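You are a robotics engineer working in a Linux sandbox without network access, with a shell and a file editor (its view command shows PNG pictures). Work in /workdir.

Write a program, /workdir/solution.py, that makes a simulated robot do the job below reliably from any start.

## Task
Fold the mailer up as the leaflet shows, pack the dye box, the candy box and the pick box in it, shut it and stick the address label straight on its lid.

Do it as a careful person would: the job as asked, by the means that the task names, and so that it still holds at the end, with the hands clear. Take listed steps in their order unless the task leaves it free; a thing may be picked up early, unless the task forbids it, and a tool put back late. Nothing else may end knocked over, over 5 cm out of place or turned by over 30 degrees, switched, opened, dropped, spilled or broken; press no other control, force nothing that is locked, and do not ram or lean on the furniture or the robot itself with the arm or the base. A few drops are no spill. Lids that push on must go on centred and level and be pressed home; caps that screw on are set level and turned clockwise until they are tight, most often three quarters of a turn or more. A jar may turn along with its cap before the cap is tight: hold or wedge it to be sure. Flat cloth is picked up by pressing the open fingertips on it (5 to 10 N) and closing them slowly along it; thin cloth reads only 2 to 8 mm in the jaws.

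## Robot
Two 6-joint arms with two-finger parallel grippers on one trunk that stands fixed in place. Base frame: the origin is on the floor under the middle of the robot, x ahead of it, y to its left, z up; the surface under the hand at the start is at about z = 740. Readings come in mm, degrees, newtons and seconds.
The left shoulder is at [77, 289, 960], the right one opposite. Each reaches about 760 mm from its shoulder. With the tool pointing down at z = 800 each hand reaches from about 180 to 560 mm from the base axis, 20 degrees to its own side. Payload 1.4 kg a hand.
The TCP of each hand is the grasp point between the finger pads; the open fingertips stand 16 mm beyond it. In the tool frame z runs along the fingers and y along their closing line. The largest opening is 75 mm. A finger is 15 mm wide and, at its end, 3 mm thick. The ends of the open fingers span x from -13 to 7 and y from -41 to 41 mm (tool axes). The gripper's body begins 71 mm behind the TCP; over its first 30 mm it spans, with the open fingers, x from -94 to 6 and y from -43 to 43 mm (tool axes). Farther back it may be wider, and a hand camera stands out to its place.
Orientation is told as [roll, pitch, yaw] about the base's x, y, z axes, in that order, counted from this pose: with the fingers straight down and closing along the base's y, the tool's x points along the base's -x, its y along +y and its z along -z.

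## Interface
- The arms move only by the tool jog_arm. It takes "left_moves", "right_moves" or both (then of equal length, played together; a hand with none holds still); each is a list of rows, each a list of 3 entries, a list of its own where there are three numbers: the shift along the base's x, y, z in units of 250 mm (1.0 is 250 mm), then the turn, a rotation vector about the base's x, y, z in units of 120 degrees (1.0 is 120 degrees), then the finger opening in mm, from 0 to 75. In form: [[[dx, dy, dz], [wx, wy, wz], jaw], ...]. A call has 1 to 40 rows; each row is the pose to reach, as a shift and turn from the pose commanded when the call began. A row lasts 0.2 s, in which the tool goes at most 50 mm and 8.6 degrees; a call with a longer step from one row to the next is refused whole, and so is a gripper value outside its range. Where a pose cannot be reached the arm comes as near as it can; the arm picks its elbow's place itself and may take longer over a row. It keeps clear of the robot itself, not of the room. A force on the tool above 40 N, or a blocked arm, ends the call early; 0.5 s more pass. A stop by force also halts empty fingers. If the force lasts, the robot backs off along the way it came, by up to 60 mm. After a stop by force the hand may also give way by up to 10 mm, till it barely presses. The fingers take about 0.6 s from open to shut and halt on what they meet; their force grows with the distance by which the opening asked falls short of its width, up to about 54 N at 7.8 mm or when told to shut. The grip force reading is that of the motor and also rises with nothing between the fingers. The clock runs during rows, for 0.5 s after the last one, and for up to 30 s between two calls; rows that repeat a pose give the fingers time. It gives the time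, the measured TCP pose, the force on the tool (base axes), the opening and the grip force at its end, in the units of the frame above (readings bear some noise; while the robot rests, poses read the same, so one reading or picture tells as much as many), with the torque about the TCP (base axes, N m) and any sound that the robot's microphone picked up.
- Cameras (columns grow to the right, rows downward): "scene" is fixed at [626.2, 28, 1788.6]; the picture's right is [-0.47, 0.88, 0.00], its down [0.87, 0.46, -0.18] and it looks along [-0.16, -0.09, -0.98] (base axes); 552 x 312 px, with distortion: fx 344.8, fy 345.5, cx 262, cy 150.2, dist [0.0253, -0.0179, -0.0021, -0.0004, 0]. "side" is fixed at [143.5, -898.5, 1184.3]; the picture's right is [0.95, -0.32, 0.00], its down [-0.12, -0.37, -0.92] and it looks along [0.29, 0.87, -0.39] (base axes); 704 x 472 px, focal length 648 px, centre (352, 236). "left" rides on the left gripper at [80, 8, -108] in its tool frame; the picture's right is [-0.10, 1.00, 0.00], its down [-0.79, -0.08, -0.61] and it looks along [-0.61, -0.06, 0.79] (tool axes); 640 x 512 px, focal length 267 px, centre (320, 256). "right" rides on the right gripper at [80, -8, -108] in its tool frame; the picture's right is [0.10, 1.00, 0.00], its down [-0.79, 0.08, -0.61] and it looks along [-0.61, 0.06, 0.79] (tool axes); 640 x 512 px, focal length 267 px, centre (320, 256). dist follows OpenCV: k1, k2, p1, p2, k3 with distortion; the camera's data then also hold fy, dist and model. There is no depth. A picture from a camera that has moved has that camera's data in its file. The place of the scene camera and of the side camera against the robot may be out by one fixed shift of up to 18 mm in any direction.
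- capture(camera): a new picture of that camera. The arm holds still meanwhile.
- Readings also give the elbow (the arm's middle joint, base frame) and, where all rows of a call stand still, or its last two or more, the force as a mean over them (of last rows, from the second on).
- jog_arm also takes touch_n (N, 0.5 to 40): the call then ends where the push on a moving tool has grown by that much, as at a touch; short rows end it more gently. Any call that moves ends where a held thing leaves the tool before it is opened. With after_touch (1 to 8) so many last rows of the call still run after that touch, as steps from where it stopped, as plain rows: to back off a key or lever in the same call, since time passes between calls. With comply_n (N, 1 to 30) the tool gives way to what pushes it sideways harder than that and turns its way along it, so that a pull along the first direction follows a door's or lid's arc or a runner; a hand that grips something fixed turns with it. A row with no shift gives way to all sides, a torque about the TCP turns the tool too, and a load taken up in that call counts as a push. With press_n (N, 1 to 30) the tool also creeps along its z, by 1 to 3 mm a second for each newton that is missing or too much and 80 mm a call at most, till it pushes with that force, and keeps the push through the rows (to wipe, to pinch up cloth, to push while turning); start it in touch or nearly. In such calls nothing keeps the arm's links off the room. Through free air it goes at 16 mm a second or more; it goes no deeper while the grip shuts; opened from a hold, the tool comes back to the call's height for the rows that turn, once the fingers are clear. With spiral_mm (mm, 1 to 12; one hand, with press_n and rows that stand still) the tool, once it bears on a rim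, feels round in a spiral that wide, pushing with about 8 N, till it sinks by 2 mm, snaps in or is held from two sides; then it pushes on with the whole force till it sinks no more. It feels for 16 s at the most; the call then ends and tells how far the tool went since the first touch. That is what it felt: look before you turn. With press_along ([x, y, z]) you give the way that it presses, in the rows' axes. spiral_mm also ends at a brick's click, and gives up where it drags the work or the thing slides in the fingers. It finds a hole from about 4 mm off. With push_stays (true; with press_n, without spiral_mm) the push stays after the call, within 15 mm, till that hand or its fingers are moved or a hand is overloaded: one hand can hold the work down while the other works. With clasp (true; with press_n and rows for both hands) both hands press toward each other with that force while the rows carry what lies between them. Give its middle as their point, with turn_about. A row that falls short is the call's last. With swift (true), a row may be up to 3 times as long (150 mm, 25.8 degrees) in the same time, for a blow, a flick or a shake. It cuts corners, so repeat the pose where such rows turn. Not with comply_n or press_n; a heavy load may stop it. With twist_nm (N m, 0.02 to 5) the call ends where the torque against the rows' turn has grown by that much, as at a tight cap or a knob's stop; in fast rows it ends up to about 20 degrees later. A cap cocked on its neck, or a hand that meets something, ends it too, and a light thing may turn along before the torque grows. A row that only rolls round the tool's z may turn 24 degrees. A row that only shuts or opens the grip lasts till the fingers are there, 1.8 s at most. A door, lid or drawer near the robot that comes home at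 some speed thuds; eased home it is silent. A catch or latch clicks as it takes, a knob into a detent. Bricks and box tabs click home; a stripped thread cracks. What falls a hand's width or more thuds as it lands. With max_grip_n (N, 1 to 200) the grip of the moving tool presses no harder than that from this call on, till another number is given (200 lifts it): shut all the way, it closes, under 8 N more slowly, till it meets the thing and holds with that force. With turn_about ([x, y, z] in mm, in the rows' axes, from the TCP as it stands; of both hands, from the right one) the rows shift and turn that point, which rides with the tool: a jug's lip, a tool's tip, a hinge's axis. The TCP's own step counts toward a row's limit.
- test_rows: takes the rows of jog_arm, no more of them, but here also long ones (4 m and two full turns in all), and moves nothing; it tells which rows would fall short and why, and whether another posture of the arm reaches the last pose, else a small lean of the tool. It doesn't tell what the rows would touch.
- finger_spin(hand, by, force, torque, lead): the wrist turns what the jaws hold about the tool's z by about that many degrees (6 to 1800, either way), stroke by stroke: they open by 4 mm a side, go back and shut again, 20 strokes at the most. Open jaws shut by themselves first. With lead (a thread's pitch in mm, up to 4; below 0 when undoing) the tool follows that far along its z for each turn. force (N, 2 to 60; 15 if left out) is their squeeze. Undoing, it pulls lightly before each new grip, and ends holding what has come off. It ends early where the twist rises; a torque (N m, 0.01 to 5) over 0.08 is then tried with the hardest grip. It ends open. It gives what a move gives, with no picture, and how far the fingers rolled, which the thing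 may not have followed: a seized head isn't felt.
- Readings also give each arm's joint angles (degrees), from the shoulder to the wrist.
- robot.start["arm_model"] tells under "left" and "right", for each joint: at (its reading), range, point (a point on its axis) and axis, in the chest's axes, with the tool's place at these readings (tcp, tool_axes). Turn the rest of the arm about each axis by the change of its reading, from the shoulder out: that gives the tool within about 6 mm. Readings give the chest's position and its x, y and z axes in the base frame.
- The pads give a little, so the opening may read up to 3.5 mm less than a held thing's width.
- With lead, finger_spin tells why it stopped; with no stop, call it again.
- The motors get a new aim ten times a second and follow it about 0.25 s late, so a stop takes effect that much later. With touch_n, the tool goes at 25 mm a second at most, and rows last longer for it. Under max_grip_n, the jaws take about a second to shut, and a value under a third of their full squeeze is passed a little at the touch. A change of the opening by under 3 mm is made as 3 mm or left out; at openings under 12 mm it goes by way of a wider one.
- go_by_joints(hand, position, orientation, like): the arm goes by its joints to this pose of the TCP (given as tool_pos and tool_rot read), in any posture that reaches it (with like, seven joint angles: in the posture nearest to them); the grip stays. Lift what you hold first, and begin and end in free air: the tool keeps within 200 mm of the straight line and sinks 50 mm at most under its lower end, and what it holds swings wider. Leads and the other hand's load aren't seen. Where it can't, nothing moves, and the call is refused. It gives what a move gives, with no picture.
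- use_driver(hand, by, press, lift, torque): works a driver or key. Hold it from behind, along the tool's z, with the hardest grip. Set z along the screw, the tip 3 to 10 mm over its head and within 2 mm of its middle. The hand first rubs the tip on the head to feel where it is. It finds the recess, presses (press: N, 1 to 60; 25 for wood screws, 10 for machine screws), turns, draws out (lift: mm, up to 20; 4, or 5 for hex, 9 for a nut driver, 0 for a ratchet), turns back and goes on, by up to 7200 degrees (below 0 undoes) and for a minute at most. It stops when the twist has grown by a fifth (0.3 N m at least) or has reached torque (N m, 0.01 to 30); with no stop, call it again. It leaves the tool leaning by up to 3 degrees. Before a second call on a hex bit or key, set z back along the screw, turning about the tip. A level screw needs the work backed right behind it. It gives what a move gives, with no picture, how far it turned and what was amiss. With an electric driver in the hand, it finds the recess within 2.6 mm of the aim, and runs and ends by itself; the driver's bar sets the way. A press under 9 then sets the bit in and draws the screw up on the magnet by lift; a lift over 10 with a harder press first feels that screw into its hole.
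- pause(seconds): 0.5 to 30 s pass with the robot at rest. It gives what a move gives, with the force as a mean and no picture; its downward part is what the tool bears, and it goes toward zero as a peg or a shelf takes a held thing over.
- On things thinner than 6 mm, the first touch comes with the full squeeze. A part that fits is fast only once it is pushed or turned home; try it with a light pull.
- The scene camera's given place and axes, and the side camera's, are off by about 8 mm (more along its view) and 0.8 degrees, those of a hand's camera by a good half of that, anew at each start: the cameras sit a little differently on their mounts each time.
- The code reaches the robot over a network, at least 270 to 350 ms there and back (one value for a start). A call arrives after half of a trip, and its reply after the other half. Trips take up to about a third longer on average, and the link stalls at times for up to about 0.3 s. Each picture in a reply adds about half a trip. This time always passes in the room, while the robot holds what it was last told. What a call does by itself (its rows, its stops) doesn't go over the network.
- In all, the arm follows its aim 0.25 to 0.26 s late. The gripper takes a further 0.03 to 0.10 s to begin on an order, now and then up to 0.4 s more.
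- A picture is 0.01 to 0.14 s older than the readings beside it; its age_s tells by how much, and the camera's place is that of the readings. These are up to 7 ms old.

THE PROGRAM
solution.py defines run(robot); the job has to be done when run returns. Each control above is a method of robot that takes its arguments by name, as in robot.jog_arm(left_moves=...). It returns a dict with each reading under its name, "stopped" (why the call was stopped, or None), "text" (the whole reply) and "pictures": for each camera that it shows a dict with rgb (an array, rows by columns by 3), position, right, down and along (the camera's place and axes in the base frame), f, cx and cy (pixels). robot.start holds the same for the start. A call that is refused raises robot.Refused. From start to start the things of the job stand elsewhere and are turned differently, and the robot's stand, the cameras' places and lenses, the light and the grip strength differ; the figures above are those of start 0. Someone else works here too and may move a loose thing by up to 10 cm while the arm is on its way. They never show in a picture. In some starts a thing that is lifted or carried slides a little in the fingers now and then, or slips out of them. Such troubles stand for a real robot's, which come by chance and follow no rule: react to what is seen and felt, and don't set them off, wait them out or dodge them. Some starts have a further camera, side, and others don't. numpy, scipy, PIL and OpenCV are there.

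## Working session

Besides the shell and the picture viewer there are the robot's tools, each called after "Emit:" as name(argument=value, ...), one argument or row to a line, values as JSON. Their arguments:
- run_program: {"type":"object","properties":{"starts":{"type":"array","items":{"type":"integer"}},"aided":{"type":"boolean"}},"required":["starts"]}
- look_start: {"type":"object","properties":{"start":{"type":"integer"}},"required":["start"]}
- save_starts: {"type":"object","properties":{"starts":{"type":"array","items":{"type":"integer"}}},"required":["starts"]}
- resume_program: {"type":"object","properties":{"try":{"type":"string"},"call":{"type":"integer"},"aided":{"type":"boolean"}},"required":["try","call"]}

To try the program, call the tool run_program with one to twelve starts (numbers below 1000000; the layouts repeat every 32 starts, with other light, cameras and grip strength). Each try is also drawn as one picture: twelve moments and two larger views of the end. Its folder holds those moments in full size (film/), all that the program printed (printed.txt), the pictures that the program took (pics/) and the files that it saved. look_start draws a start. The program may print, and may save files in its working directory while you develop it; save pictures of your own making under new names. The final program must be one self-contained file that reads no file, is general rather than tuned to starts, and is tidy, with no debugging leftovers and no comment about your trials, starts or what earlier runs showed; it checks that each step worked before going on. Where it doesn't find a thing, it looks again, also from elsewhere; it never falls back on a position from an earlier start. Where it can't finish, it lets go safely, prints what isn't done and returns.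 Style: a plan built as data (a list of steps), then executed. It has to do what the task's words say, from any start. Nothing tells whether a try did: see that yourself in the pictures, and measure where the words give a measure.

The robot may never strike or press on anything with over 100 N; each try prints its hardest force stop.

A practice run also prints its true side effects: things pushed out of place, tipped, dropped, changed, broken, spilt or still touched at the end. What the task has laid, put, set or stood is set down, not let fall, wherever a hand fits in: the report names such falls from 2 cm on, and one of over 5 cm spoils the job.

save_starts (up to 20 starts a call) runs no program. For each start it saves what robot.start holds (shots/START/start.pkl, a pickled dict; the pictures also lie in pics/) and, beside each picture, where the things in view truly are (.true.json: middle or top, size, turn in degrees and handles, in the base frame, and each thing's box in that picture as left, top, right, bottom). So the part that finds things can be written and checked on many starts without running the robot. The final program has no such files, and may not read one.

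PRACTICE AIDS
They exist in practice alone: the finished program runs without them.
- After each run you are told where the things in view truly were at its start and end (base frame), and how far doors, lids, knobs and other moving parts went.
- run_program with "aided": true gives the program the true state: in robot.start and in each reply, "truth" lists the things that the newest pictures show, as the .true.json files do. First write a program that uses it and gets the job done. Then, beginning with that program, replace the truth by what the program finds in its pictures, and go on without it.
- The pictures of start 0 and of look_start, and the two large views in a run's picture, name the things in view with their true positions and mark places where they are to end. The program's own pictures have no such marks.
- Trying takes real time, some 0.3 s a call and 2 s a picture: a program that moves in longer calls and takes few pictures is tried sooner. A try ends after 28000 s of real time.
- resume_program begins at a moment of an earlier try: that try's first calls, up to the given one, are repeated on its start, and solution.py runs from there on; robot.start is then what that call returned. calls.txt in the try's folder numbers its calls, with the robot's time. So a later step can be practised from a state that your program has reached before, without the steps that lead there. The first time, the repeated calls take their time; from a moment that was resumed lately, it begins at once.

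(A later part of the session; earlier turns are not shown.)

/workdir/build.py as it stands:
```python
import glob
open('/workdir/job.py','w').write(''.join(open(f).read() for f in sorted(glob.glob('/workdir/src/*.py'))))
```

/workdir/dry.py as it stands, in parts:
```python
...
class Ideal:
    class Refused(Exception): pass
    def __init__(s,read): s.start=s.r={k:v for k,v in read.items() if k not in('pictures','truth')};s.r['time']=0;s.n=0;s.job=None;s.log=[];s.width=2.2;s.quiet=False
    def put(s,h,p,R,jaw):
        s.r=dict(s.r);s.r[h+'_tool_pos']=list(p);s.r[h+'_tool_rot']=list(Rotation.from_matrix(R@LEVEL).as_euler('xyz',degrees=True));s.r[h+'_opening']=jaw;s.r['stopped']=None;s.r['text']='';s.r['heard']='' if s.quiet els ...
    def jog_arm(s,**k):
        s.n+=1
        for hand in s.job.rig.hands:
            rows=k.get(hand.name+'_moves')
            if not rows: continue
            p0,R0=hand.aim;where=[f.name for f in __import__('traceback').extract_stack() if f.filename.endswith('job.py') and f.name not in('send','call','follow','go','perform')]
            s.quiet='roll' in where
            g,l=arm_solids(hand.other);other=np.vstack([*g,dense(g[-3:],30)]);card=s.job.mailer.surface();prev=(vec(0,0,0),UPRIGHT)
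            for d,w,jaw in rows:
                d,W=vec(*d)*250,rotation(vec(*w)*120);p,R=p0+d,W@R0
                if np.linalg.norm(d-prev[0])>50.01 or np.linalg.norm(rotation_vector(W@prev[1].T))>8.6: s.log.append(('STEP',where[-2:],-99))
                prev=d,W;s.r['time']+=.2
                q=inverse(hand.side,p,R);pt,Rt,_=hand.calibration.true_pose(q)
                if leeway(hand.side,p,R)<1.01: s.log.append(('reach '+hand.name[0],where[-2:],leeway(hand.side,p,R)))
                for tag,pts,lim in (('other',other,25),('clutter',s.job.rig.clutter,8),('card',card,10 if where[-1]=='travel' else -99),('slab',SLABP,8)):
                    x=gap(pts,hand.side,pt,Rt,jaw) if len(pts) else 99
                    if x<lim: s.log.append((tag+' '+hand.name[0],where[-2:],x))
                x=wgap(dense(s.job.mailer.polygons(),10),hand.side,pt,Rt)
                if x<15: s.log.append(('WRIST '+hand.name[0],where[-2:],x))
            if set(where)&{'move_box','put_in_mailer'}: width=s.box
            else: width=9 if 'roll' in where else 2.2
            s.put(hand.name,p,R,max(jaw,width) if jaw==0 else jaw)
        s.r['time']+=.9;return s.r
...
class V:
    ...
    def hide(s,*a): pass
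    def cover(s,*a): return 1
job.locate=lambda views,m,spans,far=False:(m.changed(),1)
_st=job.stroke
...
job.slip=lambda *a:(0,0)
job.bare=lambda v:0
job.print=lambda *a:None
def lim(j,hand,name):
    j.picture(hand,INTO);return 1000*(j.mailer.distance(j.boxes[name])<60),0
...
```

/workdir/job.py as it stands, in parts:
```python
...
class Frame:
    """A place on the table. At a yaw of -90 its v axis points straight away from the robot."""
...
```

```bash
cd /workdir; cat src/h_fold.py; cat src/i_fold.py
```

```text
# ---------------------------------------------------------------- folding: poses

@dataclass
class Leaf:
    """A panel that lies flat, as a hand takes it."""
    crease: str
    hinge: tuple
    out: tuple          # from the hinge to the free edge
    length: float
    turn: np.ndarray    # the hand's, with a finger on each side of the panel
    gap: float          # how far behind the hinge the one finger stands
    squeeze: float
    press: float
    shove: float = 3.6  # the arm's push toward the hinge

    def folded(self, angle):
        return rotation(np.cross((*self.out, 0), (0, 0, 1)) * angle)

    def astride(self, angle, jaw, behind, height=2.8, press=0, grip=None, shoving=True):
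        """One finger on the card behind the hinge, and the hand turned up about it by an angle."""
        out = vec(*self.out, 0)
        push = -out * self.shove * shoving * press / self.press - (0, 0, press)
        finger = -int(np.sign(out @ self.turn[:, 0]))
        return Spot(vec(*self.hinge, height) - out * behind, self.folded(angle) @ self.turn, jaw, push, finger, grip).raised()

    def pinched(self, angle, radius, jaw=0):
        """The fingers on both faces of the panel as it stands at an angle."""
        tip = vec(*self.hinge, HALF) + self.folded(angle) @ (*self.out, 0) * radius
        return Spot(tip, self.folded(angle - 90) @ self.turn, jaw)

    def strokes(self):
        return [self.astride(angle, 75, self.gap) for angle in (0, 44)]


def back_ear(hand, sign=1, flip=0, lean=25):
    name = hand.name if sign > 0 else hand.other.name
    return Leaf(f"{name} back ear", (100 * sign, 92), (sign, 0), 53.5, rx(lean) @ rz(flip), 9, 5.5, 18)


def inner_wall(hand):
    return Leaf(f"{hand.name} inner wall", (180.1, 0), (1, 0), 67.2, rx(10), 4.5, 7, 18)


def front_wall(u=50, lean=10):
    return Leaf("front wall", (u, -59), (0, -1), 69.5, ry(lean) @ rz(90), 2, 11, 14, 9)


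BACK_WALL_UP, TIPPED_UP = 83, 64
ON_BASE = Spot((70, 0, 2), ry(12), 20).pressing(12)
ON_SIDE = Spot((150, 10, 2), ry(10), 20).pressing(10)
ON_FLAT_FRONT = Spot((30, -76, 2), rx(15) @ ry(22) @ rz(90)).raised().pressing(18)
ON_WALL = Spot((100, -18, 48), rx(29))
ON_FRONT = Spot((68, -59.5, 45), ry(30) @ rz(90))


def ear_push(angle, radius=40, force=0):
    """Shut fingers against the outer face of a back ear."""
    normal = polar(angle + 90)
    u, z = vec(100, HALF + 2) + radius * polar(angle) - 3 * normal
    return Spot((u, 92, z), rx(20) @ ry(np.interp(angle, (60, 150), (25, 8))), push=(force * normal[0], 0, force * normal[1]))


def front_ear_hold(angle, jaw=0, yaw=None):
    """The fingers from above on a front ear, once the front wall stands."""
    turn = rx(4) @ rz((angle if yaw is None else yaw) - 90)
    return Spot(vec(100, -59, HALF) + rx(4) @ (*(34 * polar(angle)), 42), turn, jaw)


def back_ear_hold(wall, lean, ear=90, jaw=0):
    """The fingers on a standing back ear, with the back wall at an angle."""
    tip = vec(0, 59, HALF) + rx(wall) @ (100 + 37 * polar(ear)[0], 26, 37 * polar(ear)[1])
    return Spot(tip, rx(wall) @ ry(90 - ear) @ rx(lean), jaw).backed(-8)


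def tipped_up(angle, ear=90, jaw=0):
    """The same hold, with the blank tipped up about the front wall's hinge."""
    hold, hinge = back_ear_hold(-angle / 6, 4, ear, jaw), vec(0, -59, HALF)
    return replace(hold, tip=hinge + rx(angle) @ (hold.tip - hinge), turn=rx(angle) @ hold.turn)


def at_side(u, z, lean, jaw, back, push=(0, 0, 0)):
    """The inner fingertip at a side wall; the farther the hand leans back, the farther it reaches along the wall."""
    return Spot((u, np.interp(back, (27, 50), (-20, 30)), z), rx(back) @ ry(lean), jaw, push, -1)


def on_roll(outer, inner, radius, lean, jaw, force, back):
    """The inner finger against the inner wall, with the outer wall at one angle and the inner one folded on by another."""
    normal = polar(outer + inner - 90)
    top = vec(103.3, HALF) + 70 * polar(outer) + 6.8 * polar(outer + max(inner / 4, min(90, inner - 42)))
    u, z = top + radius * polar(outer + inner) + HALF * normal
    return at_side(u, z, lean, jaw, back, (-force * normal[0], 0, -force * normal[1]))


def on_rolled(jaw, height=31, force=0):
    """The fingers astride a rolled wall, with the palm over its top."""
    return Spot((min(99.5, 106 - jaw / 2), 28, height), rx(50), jaw).pressing(force)


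ROLL_START = [at_side(265, 80, 30, 0, 10), at_side(270, 28, 42, 0, 10), at_side(265, 10, 42, 0, 10)]
ROLL_UP = [at_side(225, 10, 42, 0, 10), at_side(200, 13, 42, 0, 10), on_roll(24, 28, 15, 42, 0, 0, 14),
           on_roll(55, 26, 15, 42, 30, 3, 22), on_roll(86, 26, 15, 42, 60, 5, 27)]
ROLL_IN = [at_side(87, 90, 40, 56, 27, (-6, 0, -2)), at_side(72, 83, 36, 50, 27, (-3, 0, -3)),
           on_roll(90, 95, 34, 30, 48, 5, 34), on_roll(90, 120, 38, 16, 48, 5, 44), on_roll(90, 145, 42, 4, 42, 4, 50)]


def raising_grips(job, count):
    """The hands take turns at the back ears to raise the back wall: each grip's hand, first and last angle, and lean."""
    angles = np.linspace(0, BACK_WALL_UP, count + 1)
    return [(job.rig.hands[(count - 1 - i) % 2], first, last, 37 - last) for i, (first, last) in enumerate(zip(angles, angles[1:]))]


def done_by(hand, spots, hold=None):
    return [(hand, spot) for spot in spots] + ([(hand.other, hold)] if hold else [])


def side_work(job):
    hand = job.rig.right
    spots = back_ear(hand, lean=30).strokes() + inner_wall(hand).strokes() + [ear_push(35, 62), ear_push(158), ON_BASE]
    return done_by(hand, spots) + done_by(hand.other, spots)


def tipping_work(hand):
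    return done_by(hand, [tipped_up(0), tipped_up(TIPPED_UP)], ON_FLAT_FRONT)


def front_stroke_work(hand):
    return done_by(hand, [front_wall().astride(angle, 75, 6) for angle in (0, 40)], ON_SIDE)


def front_wall_work(hand):
    return done_by(hand, [front_wall(20, 35).pinched(angle, 34) for angle in (66, 100, 148)])


def raising_work(job, count):
    return [(hand, back_ear_hold(wall, lean)) for hand, *walls, lean in raising_grips(job, count) for wall in walls]


def ear_work(job):
    spots = [front_ear_hold(angle) for angle in (14, 90, 158)] + [ON_SIDE]
    return done_by(job.rig.left, spots) + done_by(job.rig.right, spots) + raising_work(job, 4)


def roll_work(hand):
    hold = ON_WALL if hand.side > 0 else back_ear_hold(BACK_WALL_UP, 37 - BACK_WALL_UP)
    return done_by(hand, ROLL_START + ROLL_UP[1:] + ROLL_IN[::2] + [on_rolled(10, 26)], hold)


# ---------------------------------------------------------------- folding: skills

def stroke(hand, leaf, angle, top, tilt):
    """Creases a panel upward: one finger holds the card down behind the hinge, the other turns the free edge up."""
    flat, span = angle < 6, leaf.length * polar(angle)[0]
    behind = leaf.gap if flat else min(9, 75 - span)
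    wide, tilt, grip = min(75, span + behind + 7), tilt if flat else 1.5, leaf.length - 15 if flat else 0
    astride = leaf.astride(-tilt, wide, behind if flat else wide - span - 7, 9)
    hand.travel(astride.shifted(z=70))
    hand.go(astride.shifted(z=12))
    miss = np.clip(hand.miss(astride)[:2], -4, 4)

    def landed(jaw, height, grip=None, shoving=False):
        spot = leaf.astride(-tilt, jaw, behind, height, leaf.press, grip, shoving).shifted(*miss)
        return spot.centred() if flat else spot

    if not flat:
        hand.go(landed(wide, 9).pressing(0), speed=30, rest=1)
    height = 1.8 + hand.settle(landed(wide, 1.8))
    hand.go(landed(span + behind, height, grip, not flat), rest=8, max_grip_n=leaf.squeeze * (1.6 if angle > 22 else 1))
    caught = angle > 22 or hand.opening > span - 8
    if caught:
        hand.go(*[leaf.astride(turned, hand.opening, behind, height, leaf.press, grip, turned > 0 or not flat)
                  for turned in np.r_[np.linspace(-tilt, 5, 8), 12:top:7, top]], spin=25, rest=1)
    if not caught or flat or not 1 < hand.opening < 0.6 * leaf.length:
        turned, jaw = top if caught else -tilt, hand.opening
        eased = leaf.astride(turned, jaw, behind, height + 1, 0, grip)
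        hand.go(eased, eased, leaf.astride(turned, min(75, jaw + 12), behind, height + 2), rest=2, max_grip_n=leaf.squeeze)
        hand.go(leaf.astride(0.6 * turned, 75, behind, 35), leaf.astride(0, 75, behind, 90), max_grip_n=200)
        return
    hand.go(leaf.astride(0, 3, HALF, height + 1, 8, 0), rest=4, max_grip_n=200)
    hand.go(*[leaf.astride(turned, 3, HALF, height + 1 + turned / 30, 0.6 * leaf.press, 0) for turned in np.linspace(0, 25, 9)],
            spin=20, rest=3)
    hand.go(*[leaf.astride(turned, 3, HALF, height + 2, 2, 0) for turned in np.linspace(25, -10, 5)])
    hand.go(leaf.astride(-10, 24, 10, height + 5), rest=3)
    hand.go(leaf.astride(-5, 24, -5, height + 90))


def look_at_leaf(job, hand, leaf):
    """Measures a panel's crease from above and in front, however the mailer is turned."""
    target = job.mailer.to_base(hand.mirror @ vec(*leaf.hinge, 0))
    spot = OVER_FRONT.shifted(-50, 64) if leaf.crease == "front wall" else ABOVE.shifted(-100, -92)
    job.look(hand, spot, {leaf.crease: (-2, 100)}, Frame(*target[:2]))
    return job.angle(leaf.crease)


def raise_leaf(job, hand, leaf, goal, top=44):
    """Strokes a panel up till it stays at an angle."""
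    for tilt in (2.2, 3.4, 1.2, 4.6, 2.8, 0.4, 5.4, 1.8, 4.0, 2.4):
        if look_at_leaf(job, hand, leaf) >= goal:
            return
        try:
            stroke(hand, leaf, job.angle(leaf.crease), top, tilt)
        except Trouble as trouble:
            print(f"While stroking the {leaf.crease}: {trouble}")
            hand.grip(75, max_grip_n=200)
            hand.go(leaf.astride(0, 75, 0, 10), leaf.astride(0, 75, 0, 90), speed=80)
    raise Trouble(f"the {leaf.crease} does not come up")


def take_leaf(job, hand, leaf, radius, angle):
    """Pinches a panel that stands up, with the fingers at an angle near its own."""
    around = leaf.pinched(angle, radius, 40 if angle > 55 else 30)
    hand.travel(around.backed(55), rest=1)
    hand.go(around, speed=80, rest=1)
    try:
        hand.pinch(leaf.pinched(angle, radius))
    except Trouble:
        hand.leave(30)
        raise


def best_handle(job, way):
    """The hand and the back ear by which the blank gets farthest along a way, and how far that is."""
    def progress(choice):
        hand, leaf = choice
        angle = job.angle(leaf.crease)
        hold = leaf.pinched(max(angle, 50), 30)
        start = hand.leeway([hold, hold.backed(55)] + (leaf.strokes() if angle < 42 else []))
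        leeways = np.array([start] + [hand.leeway([hold], place) for place in way])
        count = int(np.argmax(np.append(leeways, -1) < 4)) - 1
        return count * (1 if angle < 42 else 2) + min(leeways[:count + 1].min(initial=60), 15) / 20, count

    choices = [(hand, back_ear(hand, sign, flip, lean)) for hand in job.rig.hands
               for sign in (1, -1) for lean in (25, -25, 12, -12, 0, 32, -32) for flip in (0, 180)]
    best = max(choices, key=progress)
    return *best, progress(best)[1]


def bring_blank(job, spots, slack=6):
    """Slides the blank, by a back ear, to a place for the work at these spots."""
    demand = mailer_demand(job, spots)
    goal = best_station(job, demand, job.mailer)
    for _ in range(8):
        if demand.cost(job.mailer) < demand.cost(goal) + slack:
            return
        way = route(job, goal)
        hand, leaf, count = best_handle(job, way)
        if count < 1:
            raise Trouble("no ear of the blank is within reach")
        rest(hand.other)
        if look_at_leaf(job, hand, leaf) < 42:
            raise_leaf(job, hand, leaf, 45)
            continue
        angle = job.angle(leaf.crease) + 3
        take_leaf(job, hand, leaf, 30, angle)
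        carry(job, hand, leaf.pinched(angle, 30), way[:count])
        hand.leave(22, 60)
        look_at_leaf(job, hand, leaf)
        slack = max(slack, 25)
    raise Trouble("the blank does not come to its place")


@contextmanager
def held_down(hand, spot):
    """The hand presses the card on the table meanwhile."""
    hand.travel(spot.pressing(0).shifted(z=90))
    hand.go(spot.pressing(0).shifted(z=14), rest=1)
    hand.settle(spot)
    yield
    hand.go(spot.pressing(0).shifted(z=90))
    rest(hand)


def lay_out(job):
    """Clears the boxes out of the way and brings the blank to where both hands can work on it."""
    work = side_work(job) + tipping_work(job.rig.right) + front_stroke_work(job.rig.right)
    park_boxes(job, work_area(job, work))
    bring_blank(job, work)


def fold_back_ear(job, hand):
    leaf = back_ear(hand)
    if hand.leeway(leaf.strokes()) < 8:
        leaf = back_ear(hand, lean=31)
    rest(hand.other)
    raise_leaf(job, hand, leaf, 44)
    if job.angle(leaf.crease) > 82:
        return
    with held_down(hand.other, ON_BASE):
        for _ in range(3):
            if look_at_leaf(job, hand, leaf) > 82:
                break
            hand.go(ear_push(35, 62).shifted(z=70), ear_push(35, 62))
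            hand.go(*[ear_push(angle, force=max(0, angle - 70) / 13) for angle in np.linspace(50, 158, 9)], speed=50, rest=8)
            hand.go(*[ear_push(angle) for angle in (130, 100, 75)], ear_push(65, 70), ear_push(70, 120), speed=90)
    if look_at_leaf(job, hand, leaf) < 78:
        raise Trouble(f"the {leaf.crease} does not stay up")


def crease_inner_wall(job, hand):
    """Lifts the inner wall's edge a little, so that a finger gets under it later."""
    rest(hand.other)
    raise_leaf(job, hand, inner_wall(hand), 14)


def take_back_ear(hand, hold):
    """Pinches a standing back ear at a spot."""
    around = hold.opened(30)
    hand.travel(around.backed(80))
    hand.go(around.backed(40))
    hand.go(around, speed=80, rest=1)
    hand.pinch(hold)


def crease_front_wall(job):
    """One hand presses the front wall on the table while the other tips the rest of the blank up by a back ear."""
    hand = min(job.rig.hands, key=lambda each: mailer_demand(job, tipping_work(each)).cost(job.mailer))
    crease = f"{hand.name} back ear"
    rest(hand.other)
    job.look(hand, ABOVE.shifted(20), {crease: (65, 105)})
    ear = job.angle(crease)
    take_back_ear(hand, tipped_up(0, ear))
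    with held_down(hand.other, ON_FLAT_FRONT):
        hand.go(*[tipped_up(angle, ear) for angle in np.linspace(0, TIPPED_UP, 14)], speed=60, spin=25, rest=12)
        hand.go(*[tipped_up(angle, ear) for angle in np.linspace(TIPPED_UP, 30, 7)], speed=80)
    hand.go(*[tipped_up(angle, ear) for angle in np.linspace(30, 0, 7)], speed=80, rest=1)
    hand.leave()
    if look_at_leaf(job, hand, front_wall()) < 10:
        raise Trouble("the front wall stays flat")


def fold_front_wall(job):
    """Strokes the front wall up, then bends it well beyond upright so that it stays standing."""
    def cost(hand):
        demand = mailer_demand(job, front_wall_work(hand))
        return demand.cost(best_station(job, demand, job.mailer)) + mailer_demand(job, front_stroke_work(hand)).cost(job.mailer)

    hand = min(job.rig.hands[::-1], key=cost)
    rest(hand.other)
    if job.angle("front wall") < 48:
        if min(each.leeway([spot]) for each, spot in front_stroke_work(hand)) < 0:
            bring_blank(job, front_stroke_work(hand))
            rest(hand.other)
        look_at_leaf(job, hand, front_wall())
        rest(hand)
        with held_down(hand.other, ON_SIDE):
            raise_leaf(job, hand, front_wall(), 48, top=40)
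    leaf = front_wall(20, 35)
    for _ in range(3):
        angle = look_at_leaf(job, hand, leaf)
        if angle > 80:
            return
        angle = max(angle, min(angle + 9, 80))
        take_leaf(job, hand, leaf, 34, angle)
        carry(job, hand, leaf.pinched(angle, 34), way_to_station(job, front_wall_work(hand)))
        hand.swing([leaf.pinched(turned, 34) for turned in np.linspace(angle, 148, 9)], 14, rest=6, push_stays=True)
        job.rig.call("pause", seconds=30)
        hand.swing([leaf.pinched(turned, 34) for turned in np.linspace(148, 85, 6)], 8)
        job.mailer.angles[leaf.crease] = 85
        hand.nudge((0, 0, 12), speed=50, rest=1)
        hand.anchor()
        carry(job, hand, leaf.pinched(85, 34), way_to_station(job, ear_work(job)))
        hand.leave()
    raise Trouble("the front wall does not stay up")


def fold_front_ear(job, hand):
    crease = f"{hand.name} front ear"
    spans = {"front wall": (70, 100), crease: (-35, 110)}
    rest(hand)
    with held_down(hand.other, ON_SIDE):
        for _ in range(4):
            job.look(hand, OVER_FRONT, spans)
            angle = job.angle(crease)
            if angle > 80:
                return
            start = max(angle, 14)
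            around = front_ear_hold(angle, 56, start)
            hand.go(around.shifted(z=80), around, rest=1)
            hand.go(front_ear_hold(start, 10), speed=20)
            hand.pinch(front_ear_hold(start))
            hand.go(*[front_ear_hold(turned) for turned in np.linspace(start, 158, 12)], rest=10)
            hand.go(*[front_ear_hold(turned) for turned in np.linspace(158, 87, 6)])
            hand.grip(24)
            hand.go(front_ear_hold(87, 24).shifted(z=80))
            job.mailer.angles[crease] = 87
    raise Trouble(f"the {crease} does not stay folded")


def raise_back_wall(job):
    """Swings the back wall up by its ears. The left hand keeps it up."""
    count = 2 if min(hand.leeway([spot]) for hand, spot in raising_work(job, 2)) > 3 else 4
    rest(job.rig.left)
    rest(job.rig.right)
    for hand, first, last, lean in raising_grips(job, count):
        crease = f"{hand.name} back ear"
        job.look(hand, ABOVE.shifted(20, -first, first / 2), {"back wall": (first - 15, first + 10), crease: (65, 105)})
        first, ear = job.angle("back wall"), job.angle(crease)
        take_back_ear(hand, back_ear_hold(first, lean, ear))
        if hand.other.opening < 10 and first > 10:
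            hand.other.leave(distance=70)
            rest(hand.other)
        walls = np.linspace(first, last, 8)
        hand.swing([back_ear_hold(wall, lean, np.interp(wall - first, (0, 20), (ear, 90))) for wall in walls],
                   8 if last < 50 else 14, rest=5, push_stays=True)
        job.mailer.angles.update({"back wall": last, crease: 90})
    job.look(job.rig.right, BEFORE, {"back wall": (60, 100)})
    if job.angle("back wall") < 78:
        raise Trouble("the back wall does not come up")


def slide_by_ear(job):
    """The left hand, which holds the back wall up, slides the mailer to where the right wall can be rolled."""
    hand, way = job.rig.left, way_to_station(job, roll_work(job.rig.right))
    if way:
        rest(hand.other)
        hold = hand.spot()
        hand.swing([hold] * (1 + len(way)), 6, [job.mailer] + way, rest=2, push_stays=True)
        job.mailer.put(way[-1])


def roll(hand):
    """Rolls a side wall over the two ears, pushing near its top so that both creases there break."""
    hand.travel(ROLL_START[0])
    hand.go(ROLL_START[1])
    hand.go(ROLL_START[2], speed=60, rest=2)
    hand.go(*ROLL_UP, speed=60, rest=1)
    hand.go(*ROLL_IN, speed=35, rest=1)


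def press_home(hand):
    """The fingers squeeze a rolled wall's tabs to their slots and ease off; then the palm presses the wall down."""
    heard = hand.go(on_rolled(30, 34), on_rolled(20), speed=25, rest=1)
    for ease in (7, 11, 5, 15, 7):
        heard += hand.go(replace(on_rolled(9), grip=0), speed=25, rest=4, max_grip_n=200)
        if hand.opening < 6:
            raise Trouble("the wall has not come along")
        if hand.opening < 10:
            heard += hand.grip(0, 3, max_grip_n=ease)
            height = 29
            while heard.count("click") < 2 and hand.force < 27 and height > 12:
                heard += hand.go(replace(on_rolled(9, height, 10), grip=0), speed=15, rest=2)
                height -= min(3, (33 - hand.force) / 6)
        if heard.count("click") > (ease == 7):
            hand.grip(20, max_grip_n=200)
            hand.go(on_rolled(20), on_rolled(20, 95), speed=80)
            return
        heard += hand.go(on_rolled(hand.opening + 5), speed=30, rest=1, max_grip_n=200)
    raise Trouble("its tabs do not click")


def roll_wall(job, hand, hold):
    """Rolls a side wall, again if need be, while the other hand keeps its hold on the mailer."""
    outer, top, inner = (f"{hand.name} {part}" for part in ("outer wall", "wall top", "inner wall"))
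    spans = {}
    for _ in range(4):
        hold()
        job.look(hand, BEFORE.shifted(70), spans)
        try:
            roll(hand)
            press_home(hand)
            job.mailer.angles.update({outer: 90, top: 85, inner: 95, "front wall": 90, "back wall": 90,
                                      f"{hand.name} back ear": 90, f"{hand.name} front ear": 90})
            return
        except Trouble as trouble:
            print(f"While rolling the {hand.name} wall: {trouble}")
        hand.leave(40, 85)
        job.mailer.angles.update({outer: 50, top: 35, inner: 70})
        spans = {outer: (0, 95), top: (0, 90), inner: (0, 100)}
    raise Trouble(f"the {hand.name} wall does not click home")


def take_wall(hand, spot, back):
    """Takes hold of a standing wall from above."""
    hand.travel(spot.opened(34).backed(back))
    hand.go(spot.opened(34).backed(42), rest=1)
    hand.go(spot.opened(34), speed=80, rest=1)
    hand.pinch(spot)
    hand.go(spot.pressing(8), rest=1)


def release_wall(hand):
    hand.grip(30)
    hand.nudge(-60 * hand.aim[1][:, 2], speed=100)
    rest(hand)


def fold_right_wall(job):
    left, right = job.rig.hands
    slide_by_ear(job)
    roll_wall(job, right, lambda: left.grip(0, rest=6, press_n=12, press_along=DOWN, push_stays=True))


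def fold_left_wall(job):
    left, right = job.rig.hands
    job.look(right, BEFORE)
    take_wall(right, ON_WALL, 85)
    if left.opening < 10:
        left.grip(20)
        left.anchor()
        left.nudge((0, 0, 70), speed=60)
    rest(left)
    carry(job, right, ON_WALL, way_to_station(job, roll_work(left)))
    roll_wall(job, left, lambda: right.go(ON_WALL.pressing(8), rest=1))
    rest(left)
    carry(job, right, ON_WALL, way_to_station(job, closing_work(job)))
    release_wall(right)
```

```bash
cd /workdir; cat src/j_pack.py src/k_shut.py
```

```text
# ---------------------------------------------------------------- the boxes

PACKING_LEAN = 27      # this keeps the hand clear of the front wall and the wrist clear of the lid


def box_grip(name, lean, flip=0, offset=0):
    """The open fingers round a box, in the box's frame."""
    return Spot(rz(flip) @ (offset, 0, 3.5), rz(flip) @ ry(lean) @ rz(90), BOXES[name][1] + 20).raised()


def packing_grip(name, flip=0):
    return box_grip(name, PACKING_LEAN, flip, 4)


def box_demand(job, hand, name, grip, avoid):
    outline, card = dense([rectangle(*BOXES[name])], 30), job.mailer.surface()
    standing = card[card[:, 2] > TABLE + 30]
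    return Demand(job, done_by(hand, [grip, grip.shifted(z=70)]), outline, outline * 1.3, avoid, standing if len(standing) else None)


def others(job, name):
    return [box_outline(other, place) for other, place in job.boxes.items() if other != name]


def nearest_hand(job, place):
    return job.rig.left if place.y > 0 else job.rig.right


def look_for_box(job, hand, name):
    """Finds a box anew from close by, or else from farther up."""
    last = job.boxes[name]
    for distance, radius in ((230, 130), (340, 260)):
        view = job.picture_of(hand, last, 0, distance)
        view.hide(job.mailer.polygons() if job.angle("back wall") > 45 else [], 2)
        place = find_box([view], name, Chart.around(last, radius, 2.5))
        if place:
            job.boxes[name] = place
            if place.distance(last) < 60:
                return
            return look_for_box(job, hand, name)
    raise Trouble(f"the {name} is not to be found")


def box_way(hand, grip, here, goal):
    """Places from here to a goal, turning the way round that the wrist allows, and the joints' least leeway on it."""
    short = wrap(goal.yaw - here.yaw)
    ways = [[Frame(*values) for values in np.linspace((here.x, here.y, here.yaw), (goal.x, goal.y, here.yaw + turn), 10)]
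            for turn in (short, short - math.copysign(360, short))]
    return max(((way, min(2, *(hand.leeway([grip], place) for place in way))) for way in ways), key=lambda choice: choice[1])


def holds_box(hand, name):
    return abs(hand.opening - BOXES[name][1] + 1) < 5


def take_box(job, hand, name, grip):
    """Grips a box, unless it has gone from its place meanwhile. Returns the hold, in the box's frame, or None."""
    place = job.boxes[name]
    with hand.working_in(place):
        hand.travel(grip.shifted(z=80), rest=1)
        view = job.rig.shoot(hand)
        if view.cover([box_outline(name, place) + (0, 0, BOX_HEIGHT)], (0.3 - bare(view)) * view.open) < 0:
            return None
        miss = hand.miss(grip.shifted(z=22), 120)
        hand.go(grip.shifted(*miss), speed=40, rest=1)
        hand.go(replace(grip, grip=0).shifted(*miss), rest=6, max_grip_n=24)
        if holds_box(hand, name):
            return replace(grip, tip=hand.spot().tip, grip=0)
        hand.grip(grip.jaw, max_grip_n=200)
        hand.go(grip.shifted(z=80), speed=100)


def set_box_down(job, hand, name, hold, floor=0):
    """Lowers a box to its place in the hand's frame and lets go. Tells whether the fingers still had it there."""
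    if holds_box(hand, name):
        miss = hand.miss(hold.shifted(z=floor + 10))
        hand.go(hold.shifted(*miss).shifted(z=floor).pressing(2), speed=20, rest=1)
    came = holds_box(hand, name)
    job.boxes[name] = Frame(*hand.true_pose()[0][:2], hand.frame.yaw)
    hand.grip(BOXES[name][1] + 12, max_grip_n=200)
    hand.go(hold.opened(hand.jaw).shifted(z=floor / 2 + 40).backed(65), speed=100)
    return came


def slip(job, hand, name, hold):
    """How far a box has slid along the fingers' pads, and by how much it has swung between them."""
    view, spot = job.rig.shoot(hand), hand.spot()
    worth = np.where(box_colour(view, name), view.open, -view.open * bare(view))
    length, width = BOXES[name]
    block = corners((-length / 2, length / 2), (-width / 2, width / 2), (0, BOX_HEIGHT)) - hold.tip - (0, 0, 5)

    def score(values):
        points = (block + (values[0], 0, 0)) @ ry(values[1]).T + (0, 0, 5)
        points = hand.frame.to_base((points @ hold.turn @ spot.turn.T + spot.tip) @ hand.mirror)
        return view.cover([points[cv2.convexHull(view.project(points).astype(np.float32), returnPoints=False).ravel()]], worth)

    return climb(score, max(corners(range(-32, 33, 8), range(-75, 76, 15)), key=score), (4, 8))[0]


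def move_box(job, hand, name, grip, goal):
    """Picks a box up and sets it down elsewhere on the table. Tells whether it came along."""
    way, hold = box_way(hand, grip, job.boxes[name], goal)[0], take_box(job, hand, name, grip)
    if not hold:
        return False
    hand.follow([hand.command(hold.shifted(z=28), place) for place in way], speed=120)
    with hand.working_in(goal):
        return set_box_down(job, hand, name, hold)


def rake(job, hand, name):
    """Draws a far box toward the shoulder with the fingertips."""
    frame = facing(hand, job.boxes[name])
    behind = frame.to_local(box_outline(name, job.boxes[name]))[:, 1].max() + 16
    pull = np.clip(math.hypot(frame.x - 60, frame.y - 300 * hand.side) - 450, 50, 130) + 16
    spots = [Spot((0, behind, 4), rx(lean), 36).raised() for lean in range(10, 46, 3)]
    spot = next((spot for spot in spots if hand.leeway([spot, spot.shifted(z=40)], frame) > 2), spots[-1])
    with hand.working_in(frame):
        hand.travel(spot.shifted(v=-60, z=100))
        hand.go(spot.shifted(z=40), rest=1)
        hand.go(spot, speed=40, rest=1)
        hand.go(spot.shifted(v=-pull), speed=40, rest=1)
        hand.go(spot.shifted(v=14 - pull), spot.shifted(v=14 - pull, z=80), speed=80)
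    job.boxes[name] = Frame(*frame.to_base((0, 16 - pull, 0))[:2], job.boxes[name].yaw)


def packing_demands(job, hand, name):
    """What each of the two grips asks by which a box can go straight into the mailer."""
    near = job.table.clear_of(others(job, name))
    return {flip: box_demand(job, hand, name, packing_grip(name, flip), near) for flip in (0, 180)}


def best_parking(job, hand, name, area):
    """A grip on a box and a place for it outside an area, from where it can be packed; None if it is too far to take."""
    here, near, outside = job.boxes[name], job.table.clear_of(others(job, name)), job.table.clear_of(area)
    grips = [box_grip(name, lean, flip) for lean in range(-40, 41, 10) for flip in (0, 180)]
    takes = sorted(((demand.cost(here) + 20 * (1 - grip.turn[2, 2]), grip, demand) for grip in grips
                    for demand in [box_demand(job, hand, name, grip, near)] if demand.margins(here)[0] > 2), key=lambda take: take[0])
    if not takes:
        return None
    packing, outline, options = packing_demands(job, hand, name), dense([rectangle(*BOXES[name])], 30), []
    for x, y in corners(np.arange(job.table.front + 35, 700, 15), hand.side * np.arange(60, 520, 15)):
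        rooms = job.table.room(np.linspace((here.x, here.y), (x, y), 12))
        crossing = rooms.min()
        for place in [Frame(x, y, yaw) for yaw in range(0, 180, 30) if crossing > min(25, rooms[0] - 3) and outside(vec((x, y))) > 15]:
            points = place.to_base(outline)
            spare = min(outside(points).min() + 10, near(points).min() - 8, job.table.room(points).min(), job.table.inset(points).min())
            if spare > 5:
                cost = min(demand.cost(place) for demand in packing.values())
                options.append((cost + max(0, 30 - spare) ** 2 / 8 + max(0, 60 - crossing) ** 2 / 20 + place.distance(here) / 40, place))
    if not options:
        raise Trouble(f"there is no room for the {name}")
    choices = [(cost + taking + demand.cost(turned), grip, turned) for cost, place in sorted(options, key=lambda option: option[0])[:80]
               for taking, grip, demand in takes[:8] for turned in (place, Frame(place.x, place.y, place.yaw + 180))]
    return min(sorted(choices, key=lambda choice: choice[0])[:100],
               key=lambda choice: choice[0] - 10 * box_way(hand, choice[1], here, choice[2])[1])[1:]


def park_box(job, name, area):
    """Sees to it that a box lies outside an area and ready to be packed. Returns the hand that reaches it."""
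    hand, outside, parked = nearest_hand(job, job.boxes[name]), job.table.clear_of(area), False
    rest(hand.other)
    for _ in range(8):
        look_for_box(job, hand, name)
        place = job.boxes[name]
        ready = max(demand.margins(place).min() for demand in packing_demands(job, hand, name).values()) > 1.5
        if parked or ready and outside(dense([box_outline(name, place)])).min() > 0:
            return hand
        choice = best_parking(job, hand, name, area)
        if choice:
            parked = move_box(job, hand, name, *choice)
        else:
            rake(job, hand, name)
    raise Trouble(f"the {name} cannot be set aside")


def work_area(job, spots):
    """Polygons that cover the blank's way to its place for the work at these spots, and the low hands in all the later work."""
    free, rig = job.table.clear_of([]), job.rig
    standing = job.mailer.changed(**{"front wall": 90, "back wall": 90})
    stages = [(spots, None), (front_wall_work(rig.right), None), (ear_work(job), None), (roll_work(rig.right), standing),
              (roll_work(rig.left), standing.changed(**{"right outer wall": 90}))]
    area, place = [], job.mailer
    for work, mailer in stages:
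        demand = mailer_demand(job, work, mailer, free)
        place = best_station(job, demand, place)
        way = [job.mailer] + route(job, place) if work is spots else [place]
        area += [polygon for each in way for polygon in (mailer or job.mailer).changed((each.x, each.y, each.yaw)).polygons()]
        area += [place.to_base(rectangle(24, 24) + point) for point in demand.low]
    return area


def park_boxes(job, area):
    def distance(name):
        place = job.boxes[name]
        return math.hypot(place.x - 60, abs(place.y) - 300)

    for name in sorted(job.boxes, key=distance):
        park_box(job, name, area)
    for hand in job.rig.hands:
        rest(hand)


def put_in_mailer(job, hand, name):
    """Sets a box down in the middle of the mailer, on those already there. If it slips in the fingers, it goes back."""
    demands, here = packing_demands(job, hand, name), job.boxes[name]
    flip = min(demands, key=lambda each: demands[each].cost(here))
    hold = take_box(job, hand, name, packing_grip(name, flip))
    if not hold:
        return
    with hand.working_in(here):
        hand.go(hold.shifted(z=100), speed=80)
    with hand.working_in(Frame(*job.mailer.to_base((0, -2, 0))[:2], job.mailer.yaw + 90 * hand.side - flip)):
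        hand.travel(hold.shifted(z=55).backed(65), 150, rest=1)
        slid, swung = slip(job, hand, name, hold) if holds_box(hand, name) else (0, 0)
        if abs(slid) < 9 and abs(swung) < 16:
            hand.go(hold.shifted(z=85), speed=80)
            set_box_down(job, hand, name, hold, 2 * HALF + BOX_HEIGHT * len(job.packed))
            return
    with hand.working_in(here):
        hand.travel(hold.shifted(z=100), 150)
        hand.go(hold.shifted(u=np.clip(swung, -30, 30), z=50), speed=80)
        set_box_down(job, hand, name, hold)


def look_into_mailer(job, hand, name):
    """How many square mm of a box's colour show within the mailer, and how many stick out over its front wall."""
    view, chart = job.picture(hand, INTO), Chart.around(job.mailer, 180, 2.0)
    colour = ndimage.binary_opening(chart.lay(view, box_colour(view, name) * view.open, LID_HINGE[2]) > 0.5, np.ones((2, 2)))
    return [4 * int((colour & (chart.draw([job.mailer.to_base(area)]) > 0)).sum())
            for area in (rectangle(190, 116), rectangle(150, 36, shift=-81))]


def push_box_in(hand):
    """Pushes a box that has come to lie on the front wall back, so that it slides into the mailer."""
    spots = [Spot((0, v, z), rx(PACKING_LEAN), 16) for v, z in ((-120, 120), (-120, 77), (-46, 77), (-38, 62), (-46, 120))]
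    hand.travel(spots[0])
    hand.go(*spots[1:], speed=40)


def pack_box(job, name):
    hand, near = nearest_hand(job, job.boxes[name]), job.mailer.distance(job.boxes[name]) < 200
    for _ in range(6):
        rest(hand.other)
        job.look(hand, BEFORE)
        inside, over = look_into_mailer(job, hand, name) if near else (0, 0)
        if over > 150:
            push_box_in(hand)
        elif inside > 400:
            job.packed.append(name)
            del job.boxes[name]
            return
        else:
            rest(hand)
            hand, near = park_box(job, name, [job.mailer.to_base(rectangle(300, 170))]), True
            put_in_mailer(job, hand, name)
    raise Trouble(f"the {name} does not get into the mailer")


def packing_work(job):
    return [(hand, Spot((0, -8, height), rx(PACKING_LEAN), 60)) for hand in job.rig.hands for height in (20, 100)]


# ---------------------------------------------------------------- shutting the lid

LID_HINGE = vec(0, 59, 71.6)
LID_LENGTH = 114.4


def wing_push(angle, lid=59.0, radius=40):
    """One finger behind the standing lid, the other against the back of a wing."""
    across = np.interp(angle, (0, 90, 150), (3.4, 2, HALF))
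    u, v = vec(92.5, lid) + radius * polar(-angle) + across * polar(90 - angle)
    jaw = max(0, lid + HALF + np.interp(angle, (100, 135), (12, 0)) - v)
    return Spot((u, v, 138), ry(68) @ rz(90), jaw, (-np.interp(angle, (0, 90, 160), (0, 5, 3)), 0, 0), -1)


def flap_hold(flap, lid, jaw=0):
    """The fingers on both faces of the tuck flap. Both angles count from upright, toward the robot."""
    return Spot(LID_HINGE + (45, 0, 0) + rx(lid) @ (0, 0, LID_LENGTH) + rx(flap) @ (0, 0, 36), rx(flap) @ ry(45) @ rz(90), jaw)


def flap_push(angle, lid, above=0):
    """One finger behind the lid, the other on top of the folded flap."""
    point = rx(angle) @ (0, HALF, 44)
    jaw = HALF + np.interp(angle, (60, 110), (8, 0)) - point[1]
    tip = LID_HINGE + (25, 0, 0) + rx(lid) @ (point + (0, 0, LID_LENGTH + above + 2.5))
    return Spot(tip, rx(lid) @ ry(25) @ rz(90), jaw, (0, 0, -np.interp(angle, (50, 100, 150), (0, 9, 7))), -1)


def tucking(lid, flap, back, radius, force=0, spare=0, above=0):
    """One finger on the lid so far from the flap's crease, the other on the flap, which they keep folded."""
    along = polar(lid + 90)
    crease = LID_HINGE[1:] + LID_LENGTH * along
    on_flap = crease + radius * polar(lid + flap + 90) + HALF * polar(lid + flap)
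    span = crease - back * along + (HALF + spare) * polar(lid) - on_flap
    turn = rx(math.degrees(math.atan2(span[1], span[0]))) @ ry(12 + 13 * max(0, 1 - lid / 40)) @ rz(90)
    return Spot((10, on_flap[0], on_flap[1] + above), turn, np.hypot(*span), (0, 0, -force), -1)


def on_lid(lid, v, force, back):
    return Spot((10, v, 74 + (59 - v) * math.tan(math.radians(90 - lid))), rx(back) @ ry(12) @ rz(90), 72, (0, 0, -force), 1)


def closing_work(job):
    left, right = job.rig.hands
    each = [ON_FRONT, wing_push(-12, radius=80), wing_push(-22), wing_push(158)]
    shutting = [flap_hold(0, 0).backed(60), flap_hold(78, -20), flap_push(60, 0, 25), tucking(0, 90, 0, 44, above=20),
                tucking(67, 112, 43, 36)]
    return packing_work(job) + done_by(left, each) + done_by(right, each + shutting) + labelling_work(job)


def lid_lean(job):
    return job.angle("lid") + job.angle("back wall") - 90


@contextmanager
def held_by_front(hand):
    """The hand holds the mailer by its front wall meanwhile."""
    take_wall(hand, ON_FRONT, 85)
    yield
    release_wall(hand)


def look_from_front(job, hand, spans=None):
    rest(hand.other)
    job.look(hand, BEFORE, {"lid": (-15, 25), **(spans or {})})


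def fold_wing(job, hand):
    """Bends a wing of the lid well beyond upright, so that it stays standing."""
    crease = f"{hand.name} lid wing"
    for _ in range(5):
        look_from_front(job, hand.other, {crease: (-15, 110)})
        angle = job.angle(crease)
        if angle > 76:
            return
        with held_by_front(hand.other):
            job.look(hand, BESIDE, {"lid": (-15, 25)})
            lid = 59 - 66.4 * math.tan(math.radians(lid_lean(job)))
            hand.travel(wing_push(angle - 12, lid, 85))
            hand.go(wing_push(angle - 22, lid), speed=80, rest=1)
            hand.go(*[wing_push(turned, lid) for turned in np.linspace(angle - 10, 90, 8)], speed=40, rest=1)
            hand.go(*[wing_push(turned, lid) for turned in np.linspace(100, 160, 7)], speed=30, rest=8)
            hand.go(*[wing_push(turned, lid) for turned in np.linspace(160, 70, 7)], wing_push(60, lid, 70), speed=50, rest=1)
            hand.nudge((0, 0, 60), speed=120)
            job.mailer.angles[crease] = 88
            rest(hand)
    raise Trouble(f"the {crease} does not stay folded")


def fold_flap(job):
    hand = job.rig.right
    look_from_front(job, hand.other)
    with held_by_front(hand.other):
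        for _ in range(5):
            job.look(hand, BESIDE, {"lid": (-15, 25), "tuck flap": (-15, 110)})
            lid, flap = lid_lean(job), job.angle("tuck flap")
            if flap > 78:
                rest(hand)
                return
            if flap < 45:
                around = flap_hold(lid + flap, lid, 44)
                hand.travel(around.backed(70))
                hand.go(around, speed=80, rest=1)
                hand.pinch(flap_hold(lid + flap, lid))
                hand.go(*[flap_hold(*angles) for angles in np.linspace((lid + flap, lid), (78, lid - 20), 8)], rest=8)
                hand.go(*[flap_hold(*angles) for angles in np.linspace((78, lid - 20), (52, 0), 4)])
                hand.grip(30)
                hand.go(flap_hold(52, 0, 30).backed(70))
                job.mailer.angles["tuck flap"] = 58
            else:
                hand.travel(flap_push(flap, lid, 50))
                hand.go(flap_push(flap, lid, 25))
                hand.go(*[flap_push(turned, lid) for turned in np.linspace(flap, 150, 10)], speed=30, rest=6)
                hand.go(*[flap_push(turned, lid) for turned in np.linspace(150, 70, 7)], flap_push(70, lid, 40), speed=60)
                job.mailer.angles["tuck flap"] = 84
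        raise Trouble("the tuck flap does not stay folded")


def shut_lid(job):
    """Brings the lid down with its flap held folded, so that the flap goes in behind the front wall."""
    hand = job.rig.right
    rest(hand.other)
    job.look(hand, BESIDE, {"lid": (-15, 60), "tuck flap": (60, 110)})
    first = lid_lean(job)
    hand.travel(tucking(first, 90, 0, 44, spare=10, above=50))
    hand.go(tucking(first, 90, 0, 44, spare=10, above=15))
    hand.go(tucking(first, 100, 10, 44, 3, 8), tucking(first, 108, 17, 44, 5, 4), tucking(first, 113, 20, 44, 5), speed=30, rest=2)
    hand.go(*[tucking(lid, 113, 20 + 0.35 * lid, 44 - 0.1 * lid, 5) for lid in np.linspace(first, 55, 7)], speed=40, rest=1)
    hand.go(*[tucking(lid, 112, 20 + 0.35 * lid, 44 - 0.12 * lid, 5) for lid in (61, 67)], speed=30, rest=1)
    hand.go(on_lid(68, -5, 5, 15), speed=30, rest=1)
    hand.go(on_lid(80, -10, 5, 5), on_lid(90, -12, 14, 0), speed=30, rest=3)
    hand.nudge((0, 0, 60), speed=120)
    job.mailer.angles.update({"lid": 90, "tuck flap": 90})
    job.look(hand, BESIDE, {"lid": (20, 95)})
    if job.angle("lid") < 85:
        raise Trouble("the lid does not stay shut")
```

```bash
cd /workdir; cat src/l_label.py src/z_plan.py; nproc; free -g
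```

```text
# ---------------------------------------------------------------- the label

LID_TOP = 72
ON_LABEL = Spot((34, 18, LID_TOP), ry(25))
HANGING = (0, -6, 6)        # u, v and yaw at which the drooping label shows when it is held right


def label_hold(lean, jaw=0, peeled=0):
    """The fingers on both faces of the label's free corner, in the label's frame."""
    tip = vec(16, 0, LABEL_HEIGHT) + ry(-peeled) @ (vec(18, -16, 0) + rx(lean) @ (0, 0, 15))
    return Spot(tip, ry(-peeled) @ rx(lean) @ rz(90), jaw)


def label_on_lid(above, jaw=0, back=0):
    """The same hold, with the label over the middle of the lid."""
    return Spot(vec(34, -12 - back, LID_TOP + above) + rx(68) @ (0, 0, 15), rx(68) @ rz(90), jaw)


def labelling_work(job):
    return done_by(job.rig.right, [label_on_lid(1), label_on_lid(60, back=40)], ON_LABEL)


def look_for_label(job, hand):
    """Finds the label on its feeder anew from close by, or else from farther up."""
    last = job.label
    for distance, radius in ((200, 130), (300, 260)):
        view = job.picture_of(hand, last, LABEL_HEIGHT, distance)
        place = find_label([view], Chart.around(last, radius, 2.0))
        if place:
            job.label = place
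            return look_for_label(job, hand) if place.distance(last) > 50 else None
    raise Trouble("the label is not to be found")


def take_label(job):
    """Pinches the label's free corner and peels it off the feeder."""
    hand = job.rig.right
    rest(hand.other)
    look_for_label(job, hand)

    def spots(lean):
        around = label_hold(lean, 44)
        return [around.shifted(v=-40, z=70), around.shifted(v=-35), around, label_hold(lean, peeled=20)]

    lean = max(range(40, 76, 5), key=lambda lean: min(hand.leeway(spots(lean), job.label), 8) - abs(lean - 55) / 10)
    with hand.working_in(job.label):
        hand.travel(spots(lean)[0])
        hand.go(spots(lean)[1], rest=1)
        hand.go(label_hold(lean, 44), speed=50, rest=2)
        hand.go(label_hold(lean), rest=6, max_grip_n=200)
        hand.go(label_hold(lean, peeled=10), label_hold(lean, peeled=20).shifted(z=4), speed=10, spin=10, rest=2)
        hand.go(label_hold(lean, peeled=20).shifted(z=25), label_hold(lean).shifted(v=-20, z=90), speed=30, rest=1)
    view = job.rig.shoot(hand)
    if view.cover([job.label.to_base(rectangle(LABEL, LABEL, LABEL_HEIGHT))], (white(view) - 0.5) * view.open) > 0:
        raise Trouble("the label has stayed on the feeder")


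def aim_label(job):
    """The frame in which the right hand lays the label down so that it comes to lie straight, however it is held."""
    mailer = job.mailer
    seen = find_label_over(job.picture(job.rig.left, ON_LABEL.backed(150)), mailer, LID_TOP + 40)
    wanted = Frame(*mailer.to_base((*HANGING[:2], 0))[:2], mailer.yaw + HANGING[2])
    if not seen or seen.distance(wanted) < 8 and abs(seen.yaw - wanted.yaw) < 7:
        return mailer
    return Frame(*wanted.to_base(seen.to_local(mailer.origin))[:2], mailer.yaw + wanted.yaw - seen.yaw)


def stick_label(job):
    """Lays the label on the lid. The left hand holds it down while the right one draws out from under it."""
    left, right = job.rig.hands
    job.look(left, BEFORE.shifted(z=60))
    rest(left)
    right.travel(label_on_lid(100), 120)
    right.go(label_on_lid(55), speed=60, rest=3)
    with right.working_in(aim_label(job)):
        right.go(label_on_lid(55), speed=40, rest=2)
        right.go(label_on_lid(8), speed=20, rest=2)
        right.go(label_on_lid(1).pressing(2), speed=20, rest=4)
        with held_down(left, ON_LABEL.pressing(10)):
            right.go(label_on_lid(3, 10), rest=4)
            right.go(label_on_lid(13, 10, 25), speed=20, rest=2)
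            right.go(label_on_lid(60, 10, 40))
    rest(right)


def press_label(job):
    """Sees that the label lies straight on the lid, and presses it down all over."""
    hand = job.rig.right
    job.look(hand, BEFORE.shifted(z=60))
    label = find_label_over(job.picture(hand, ON_LABEL.backed(110)), job.mailer, LID_TOP)
    if not label or abs(label.yaw - job.mailer.yaw) > 10 or label.distance(job.mailer) > 40:
        raise Trouble("the label does not lie straight on the lid")
    spots = [Spot((u, v, LID_TOP + 1), rx(10)) for v in (0, 32, -32) for u in (0, 32, -32)]
    with hand.working_in(label):
        hand.travel(spots[0].shifted(z=50))
        for spot in spots:
            hand.go(spot.shifted(z=14), speed=80)
            hand.go(spot.shifted(z=4), spot.pressing(9), speed=40, rest=3)
            hand.go(spot.shifted(z=14), speed=80)
    rest(hand)


# ---------------------------------------------------------------- the plan

PLAN = [
    ("look round", survey, ()),
    ("lay the blank out", lay_out, ()),
    ("fold the right back ear", fold_back_ear, ("right",)),
    ("crease the right inner wall", crease_inner_wall, ("right",)),
    ("fold the left back ear", fold_back_ear, ("left",)),
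    ("crease the left inner wall", crease_inner_wall, ("left",)),
    ("crease the front wall", crease_front_wall, ()),
    ("fold the front wall", fold_front_wall, ()),
    ("fold the right front ear", fold_front_ear, ("right",)),
    ("fold the left front ear", fold_front_ear, ("left",)),
    ("raise the back wall", raise_back_wall, ()),
    ("roll the right wall", fold_right_wall, ()),
    ("roll the left wall", fold_left_wall, ()),
    ("pack the pick box", pack_box, ("pick box",)),
    ("pack the candy box", pack_box, ("candy box",)),
    ("pack the dye box", pack_box, ("dye box",)),
    ("fold the right wing", fold_wing, ("right",)),
    ("fold the left wing", fold_wing, ("left",)),
    ("fold the tuck flap", fold_flap, ()),
    ("shut the lid", shut_lid, ()),
    ("take the label", take_label, ()),
    ("stick the label on", stick_label, ()),
    ("press the label down", press_label, ()),
]


def let_go(job):
    """Opens the fingers a little and takes both hands up, clear of the work."""
    for hand in job.rig.hands:
        for _ in range(3):
            try:
                hand.aim = hand.reading()
                hand.nudge((0, 0, 4), speed=20, max_grip_n=200)
                hand.leave(min(75, hand.opening + 28), np.clip(180 - hand.spot().tip[2], 1, 70))
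                rest(hand)
                break
            except Trouble as trouble:
                print(f"While letting go: {trouble}")


def perform(job, title, action, arguments, attempts=3):
    """Does one step of the plan, and begins it anew if it goes wrong. Tells whether it is done."""
    for _ in range(attempts):
        try:
            action(job, *[getattr(job.rig, argument, argument) for argument in arguments])
            return True
        except Trouble as trouble:
            print(f"Could not {title}: {trouble}")
            let_go(job)
    return False


def run(robot):
    job = Job(robot)
    for index, step in enumerate(PLAN):
        if not perform(job, *step):
            print("Not done:", ", ".join(title for title, _, _ in PLAN[index:]))
            return
2
               total        used        free      shared  buff/cache   available
Mem:               3           0           3           0           0           3
Swap:              0           0           0
```

```bash
cd /workdir; python3 - <<'E'
s=open('dry.py').read()
s=s.replace("s.quiet='roll' in where","s.quiet=False")
s=s.replace("width=9 if 'roll' in where else 2.2","width=9 if 'press_home' in where else 2.2")
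s=s.replace("s.put(hand.name,p,R,max(jaw,width) if jaw==0 else jaw)","s.put(hand.name,p,R,max(jaw,width) if jaw==0 else jaw);s.r[hand.name+'_contact_force']=[0,0,0]")
s=s.replace("    def cover(s,*a): return 1\n","    def cover(s,*a): return -1 if 'take_label' in [f.name for f in __import__('traceback').extract_stack()] else 1\n")
s=s.replace("job.bare=lambda v:0","job.bare=lambda v:0\njob.white=lambda v,l=0:0\njob.find_label_over=lambda v,m,h:Frame(m.x+(12 if h>100 else 3),m.y,m.yaw+3)")
open('dry.py','w').write(s)
E
python3 build.py; time python3 dry.py 18 5 2>&1 | tail -40
```

```text
== 18 calls 591 time 1142 cpu 51
  12 M384,-34,-90 WRIST l fold_left_wall/grip 12; WRIST l fold_left_wall/nudge 9; card l rest/travel 5
  13 M384,-34,-90 WRIST r set_box_down/miss 14
  17 M384,-34,-90 WRIST r held_by_front/take_wall 14; WRIST r take_wall/pinch 14
  20 M384,-34,-90 clutter r take_label -2
  21 M384,-34,-90 slab r stick_label 0
Traceback (most recent call last):
  File "/workdir/dry.py", line 94, in <module>
    for s in sys.argv[1:]: dry(int(s))
                           ~~~^^^^^^^^
  File "/workdir/dry.py", line 73, in dry
    b,j.boxes,j.label,j.table=copy.deepcopy(scenes[s]);j.mailer.put(b);j.rig.clutter=j.table.clutter()
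                                            ~~~~~~^^^
KeyError: 5
real	0m52.033s
user	0m51.806s
sys	0m0.156s
```

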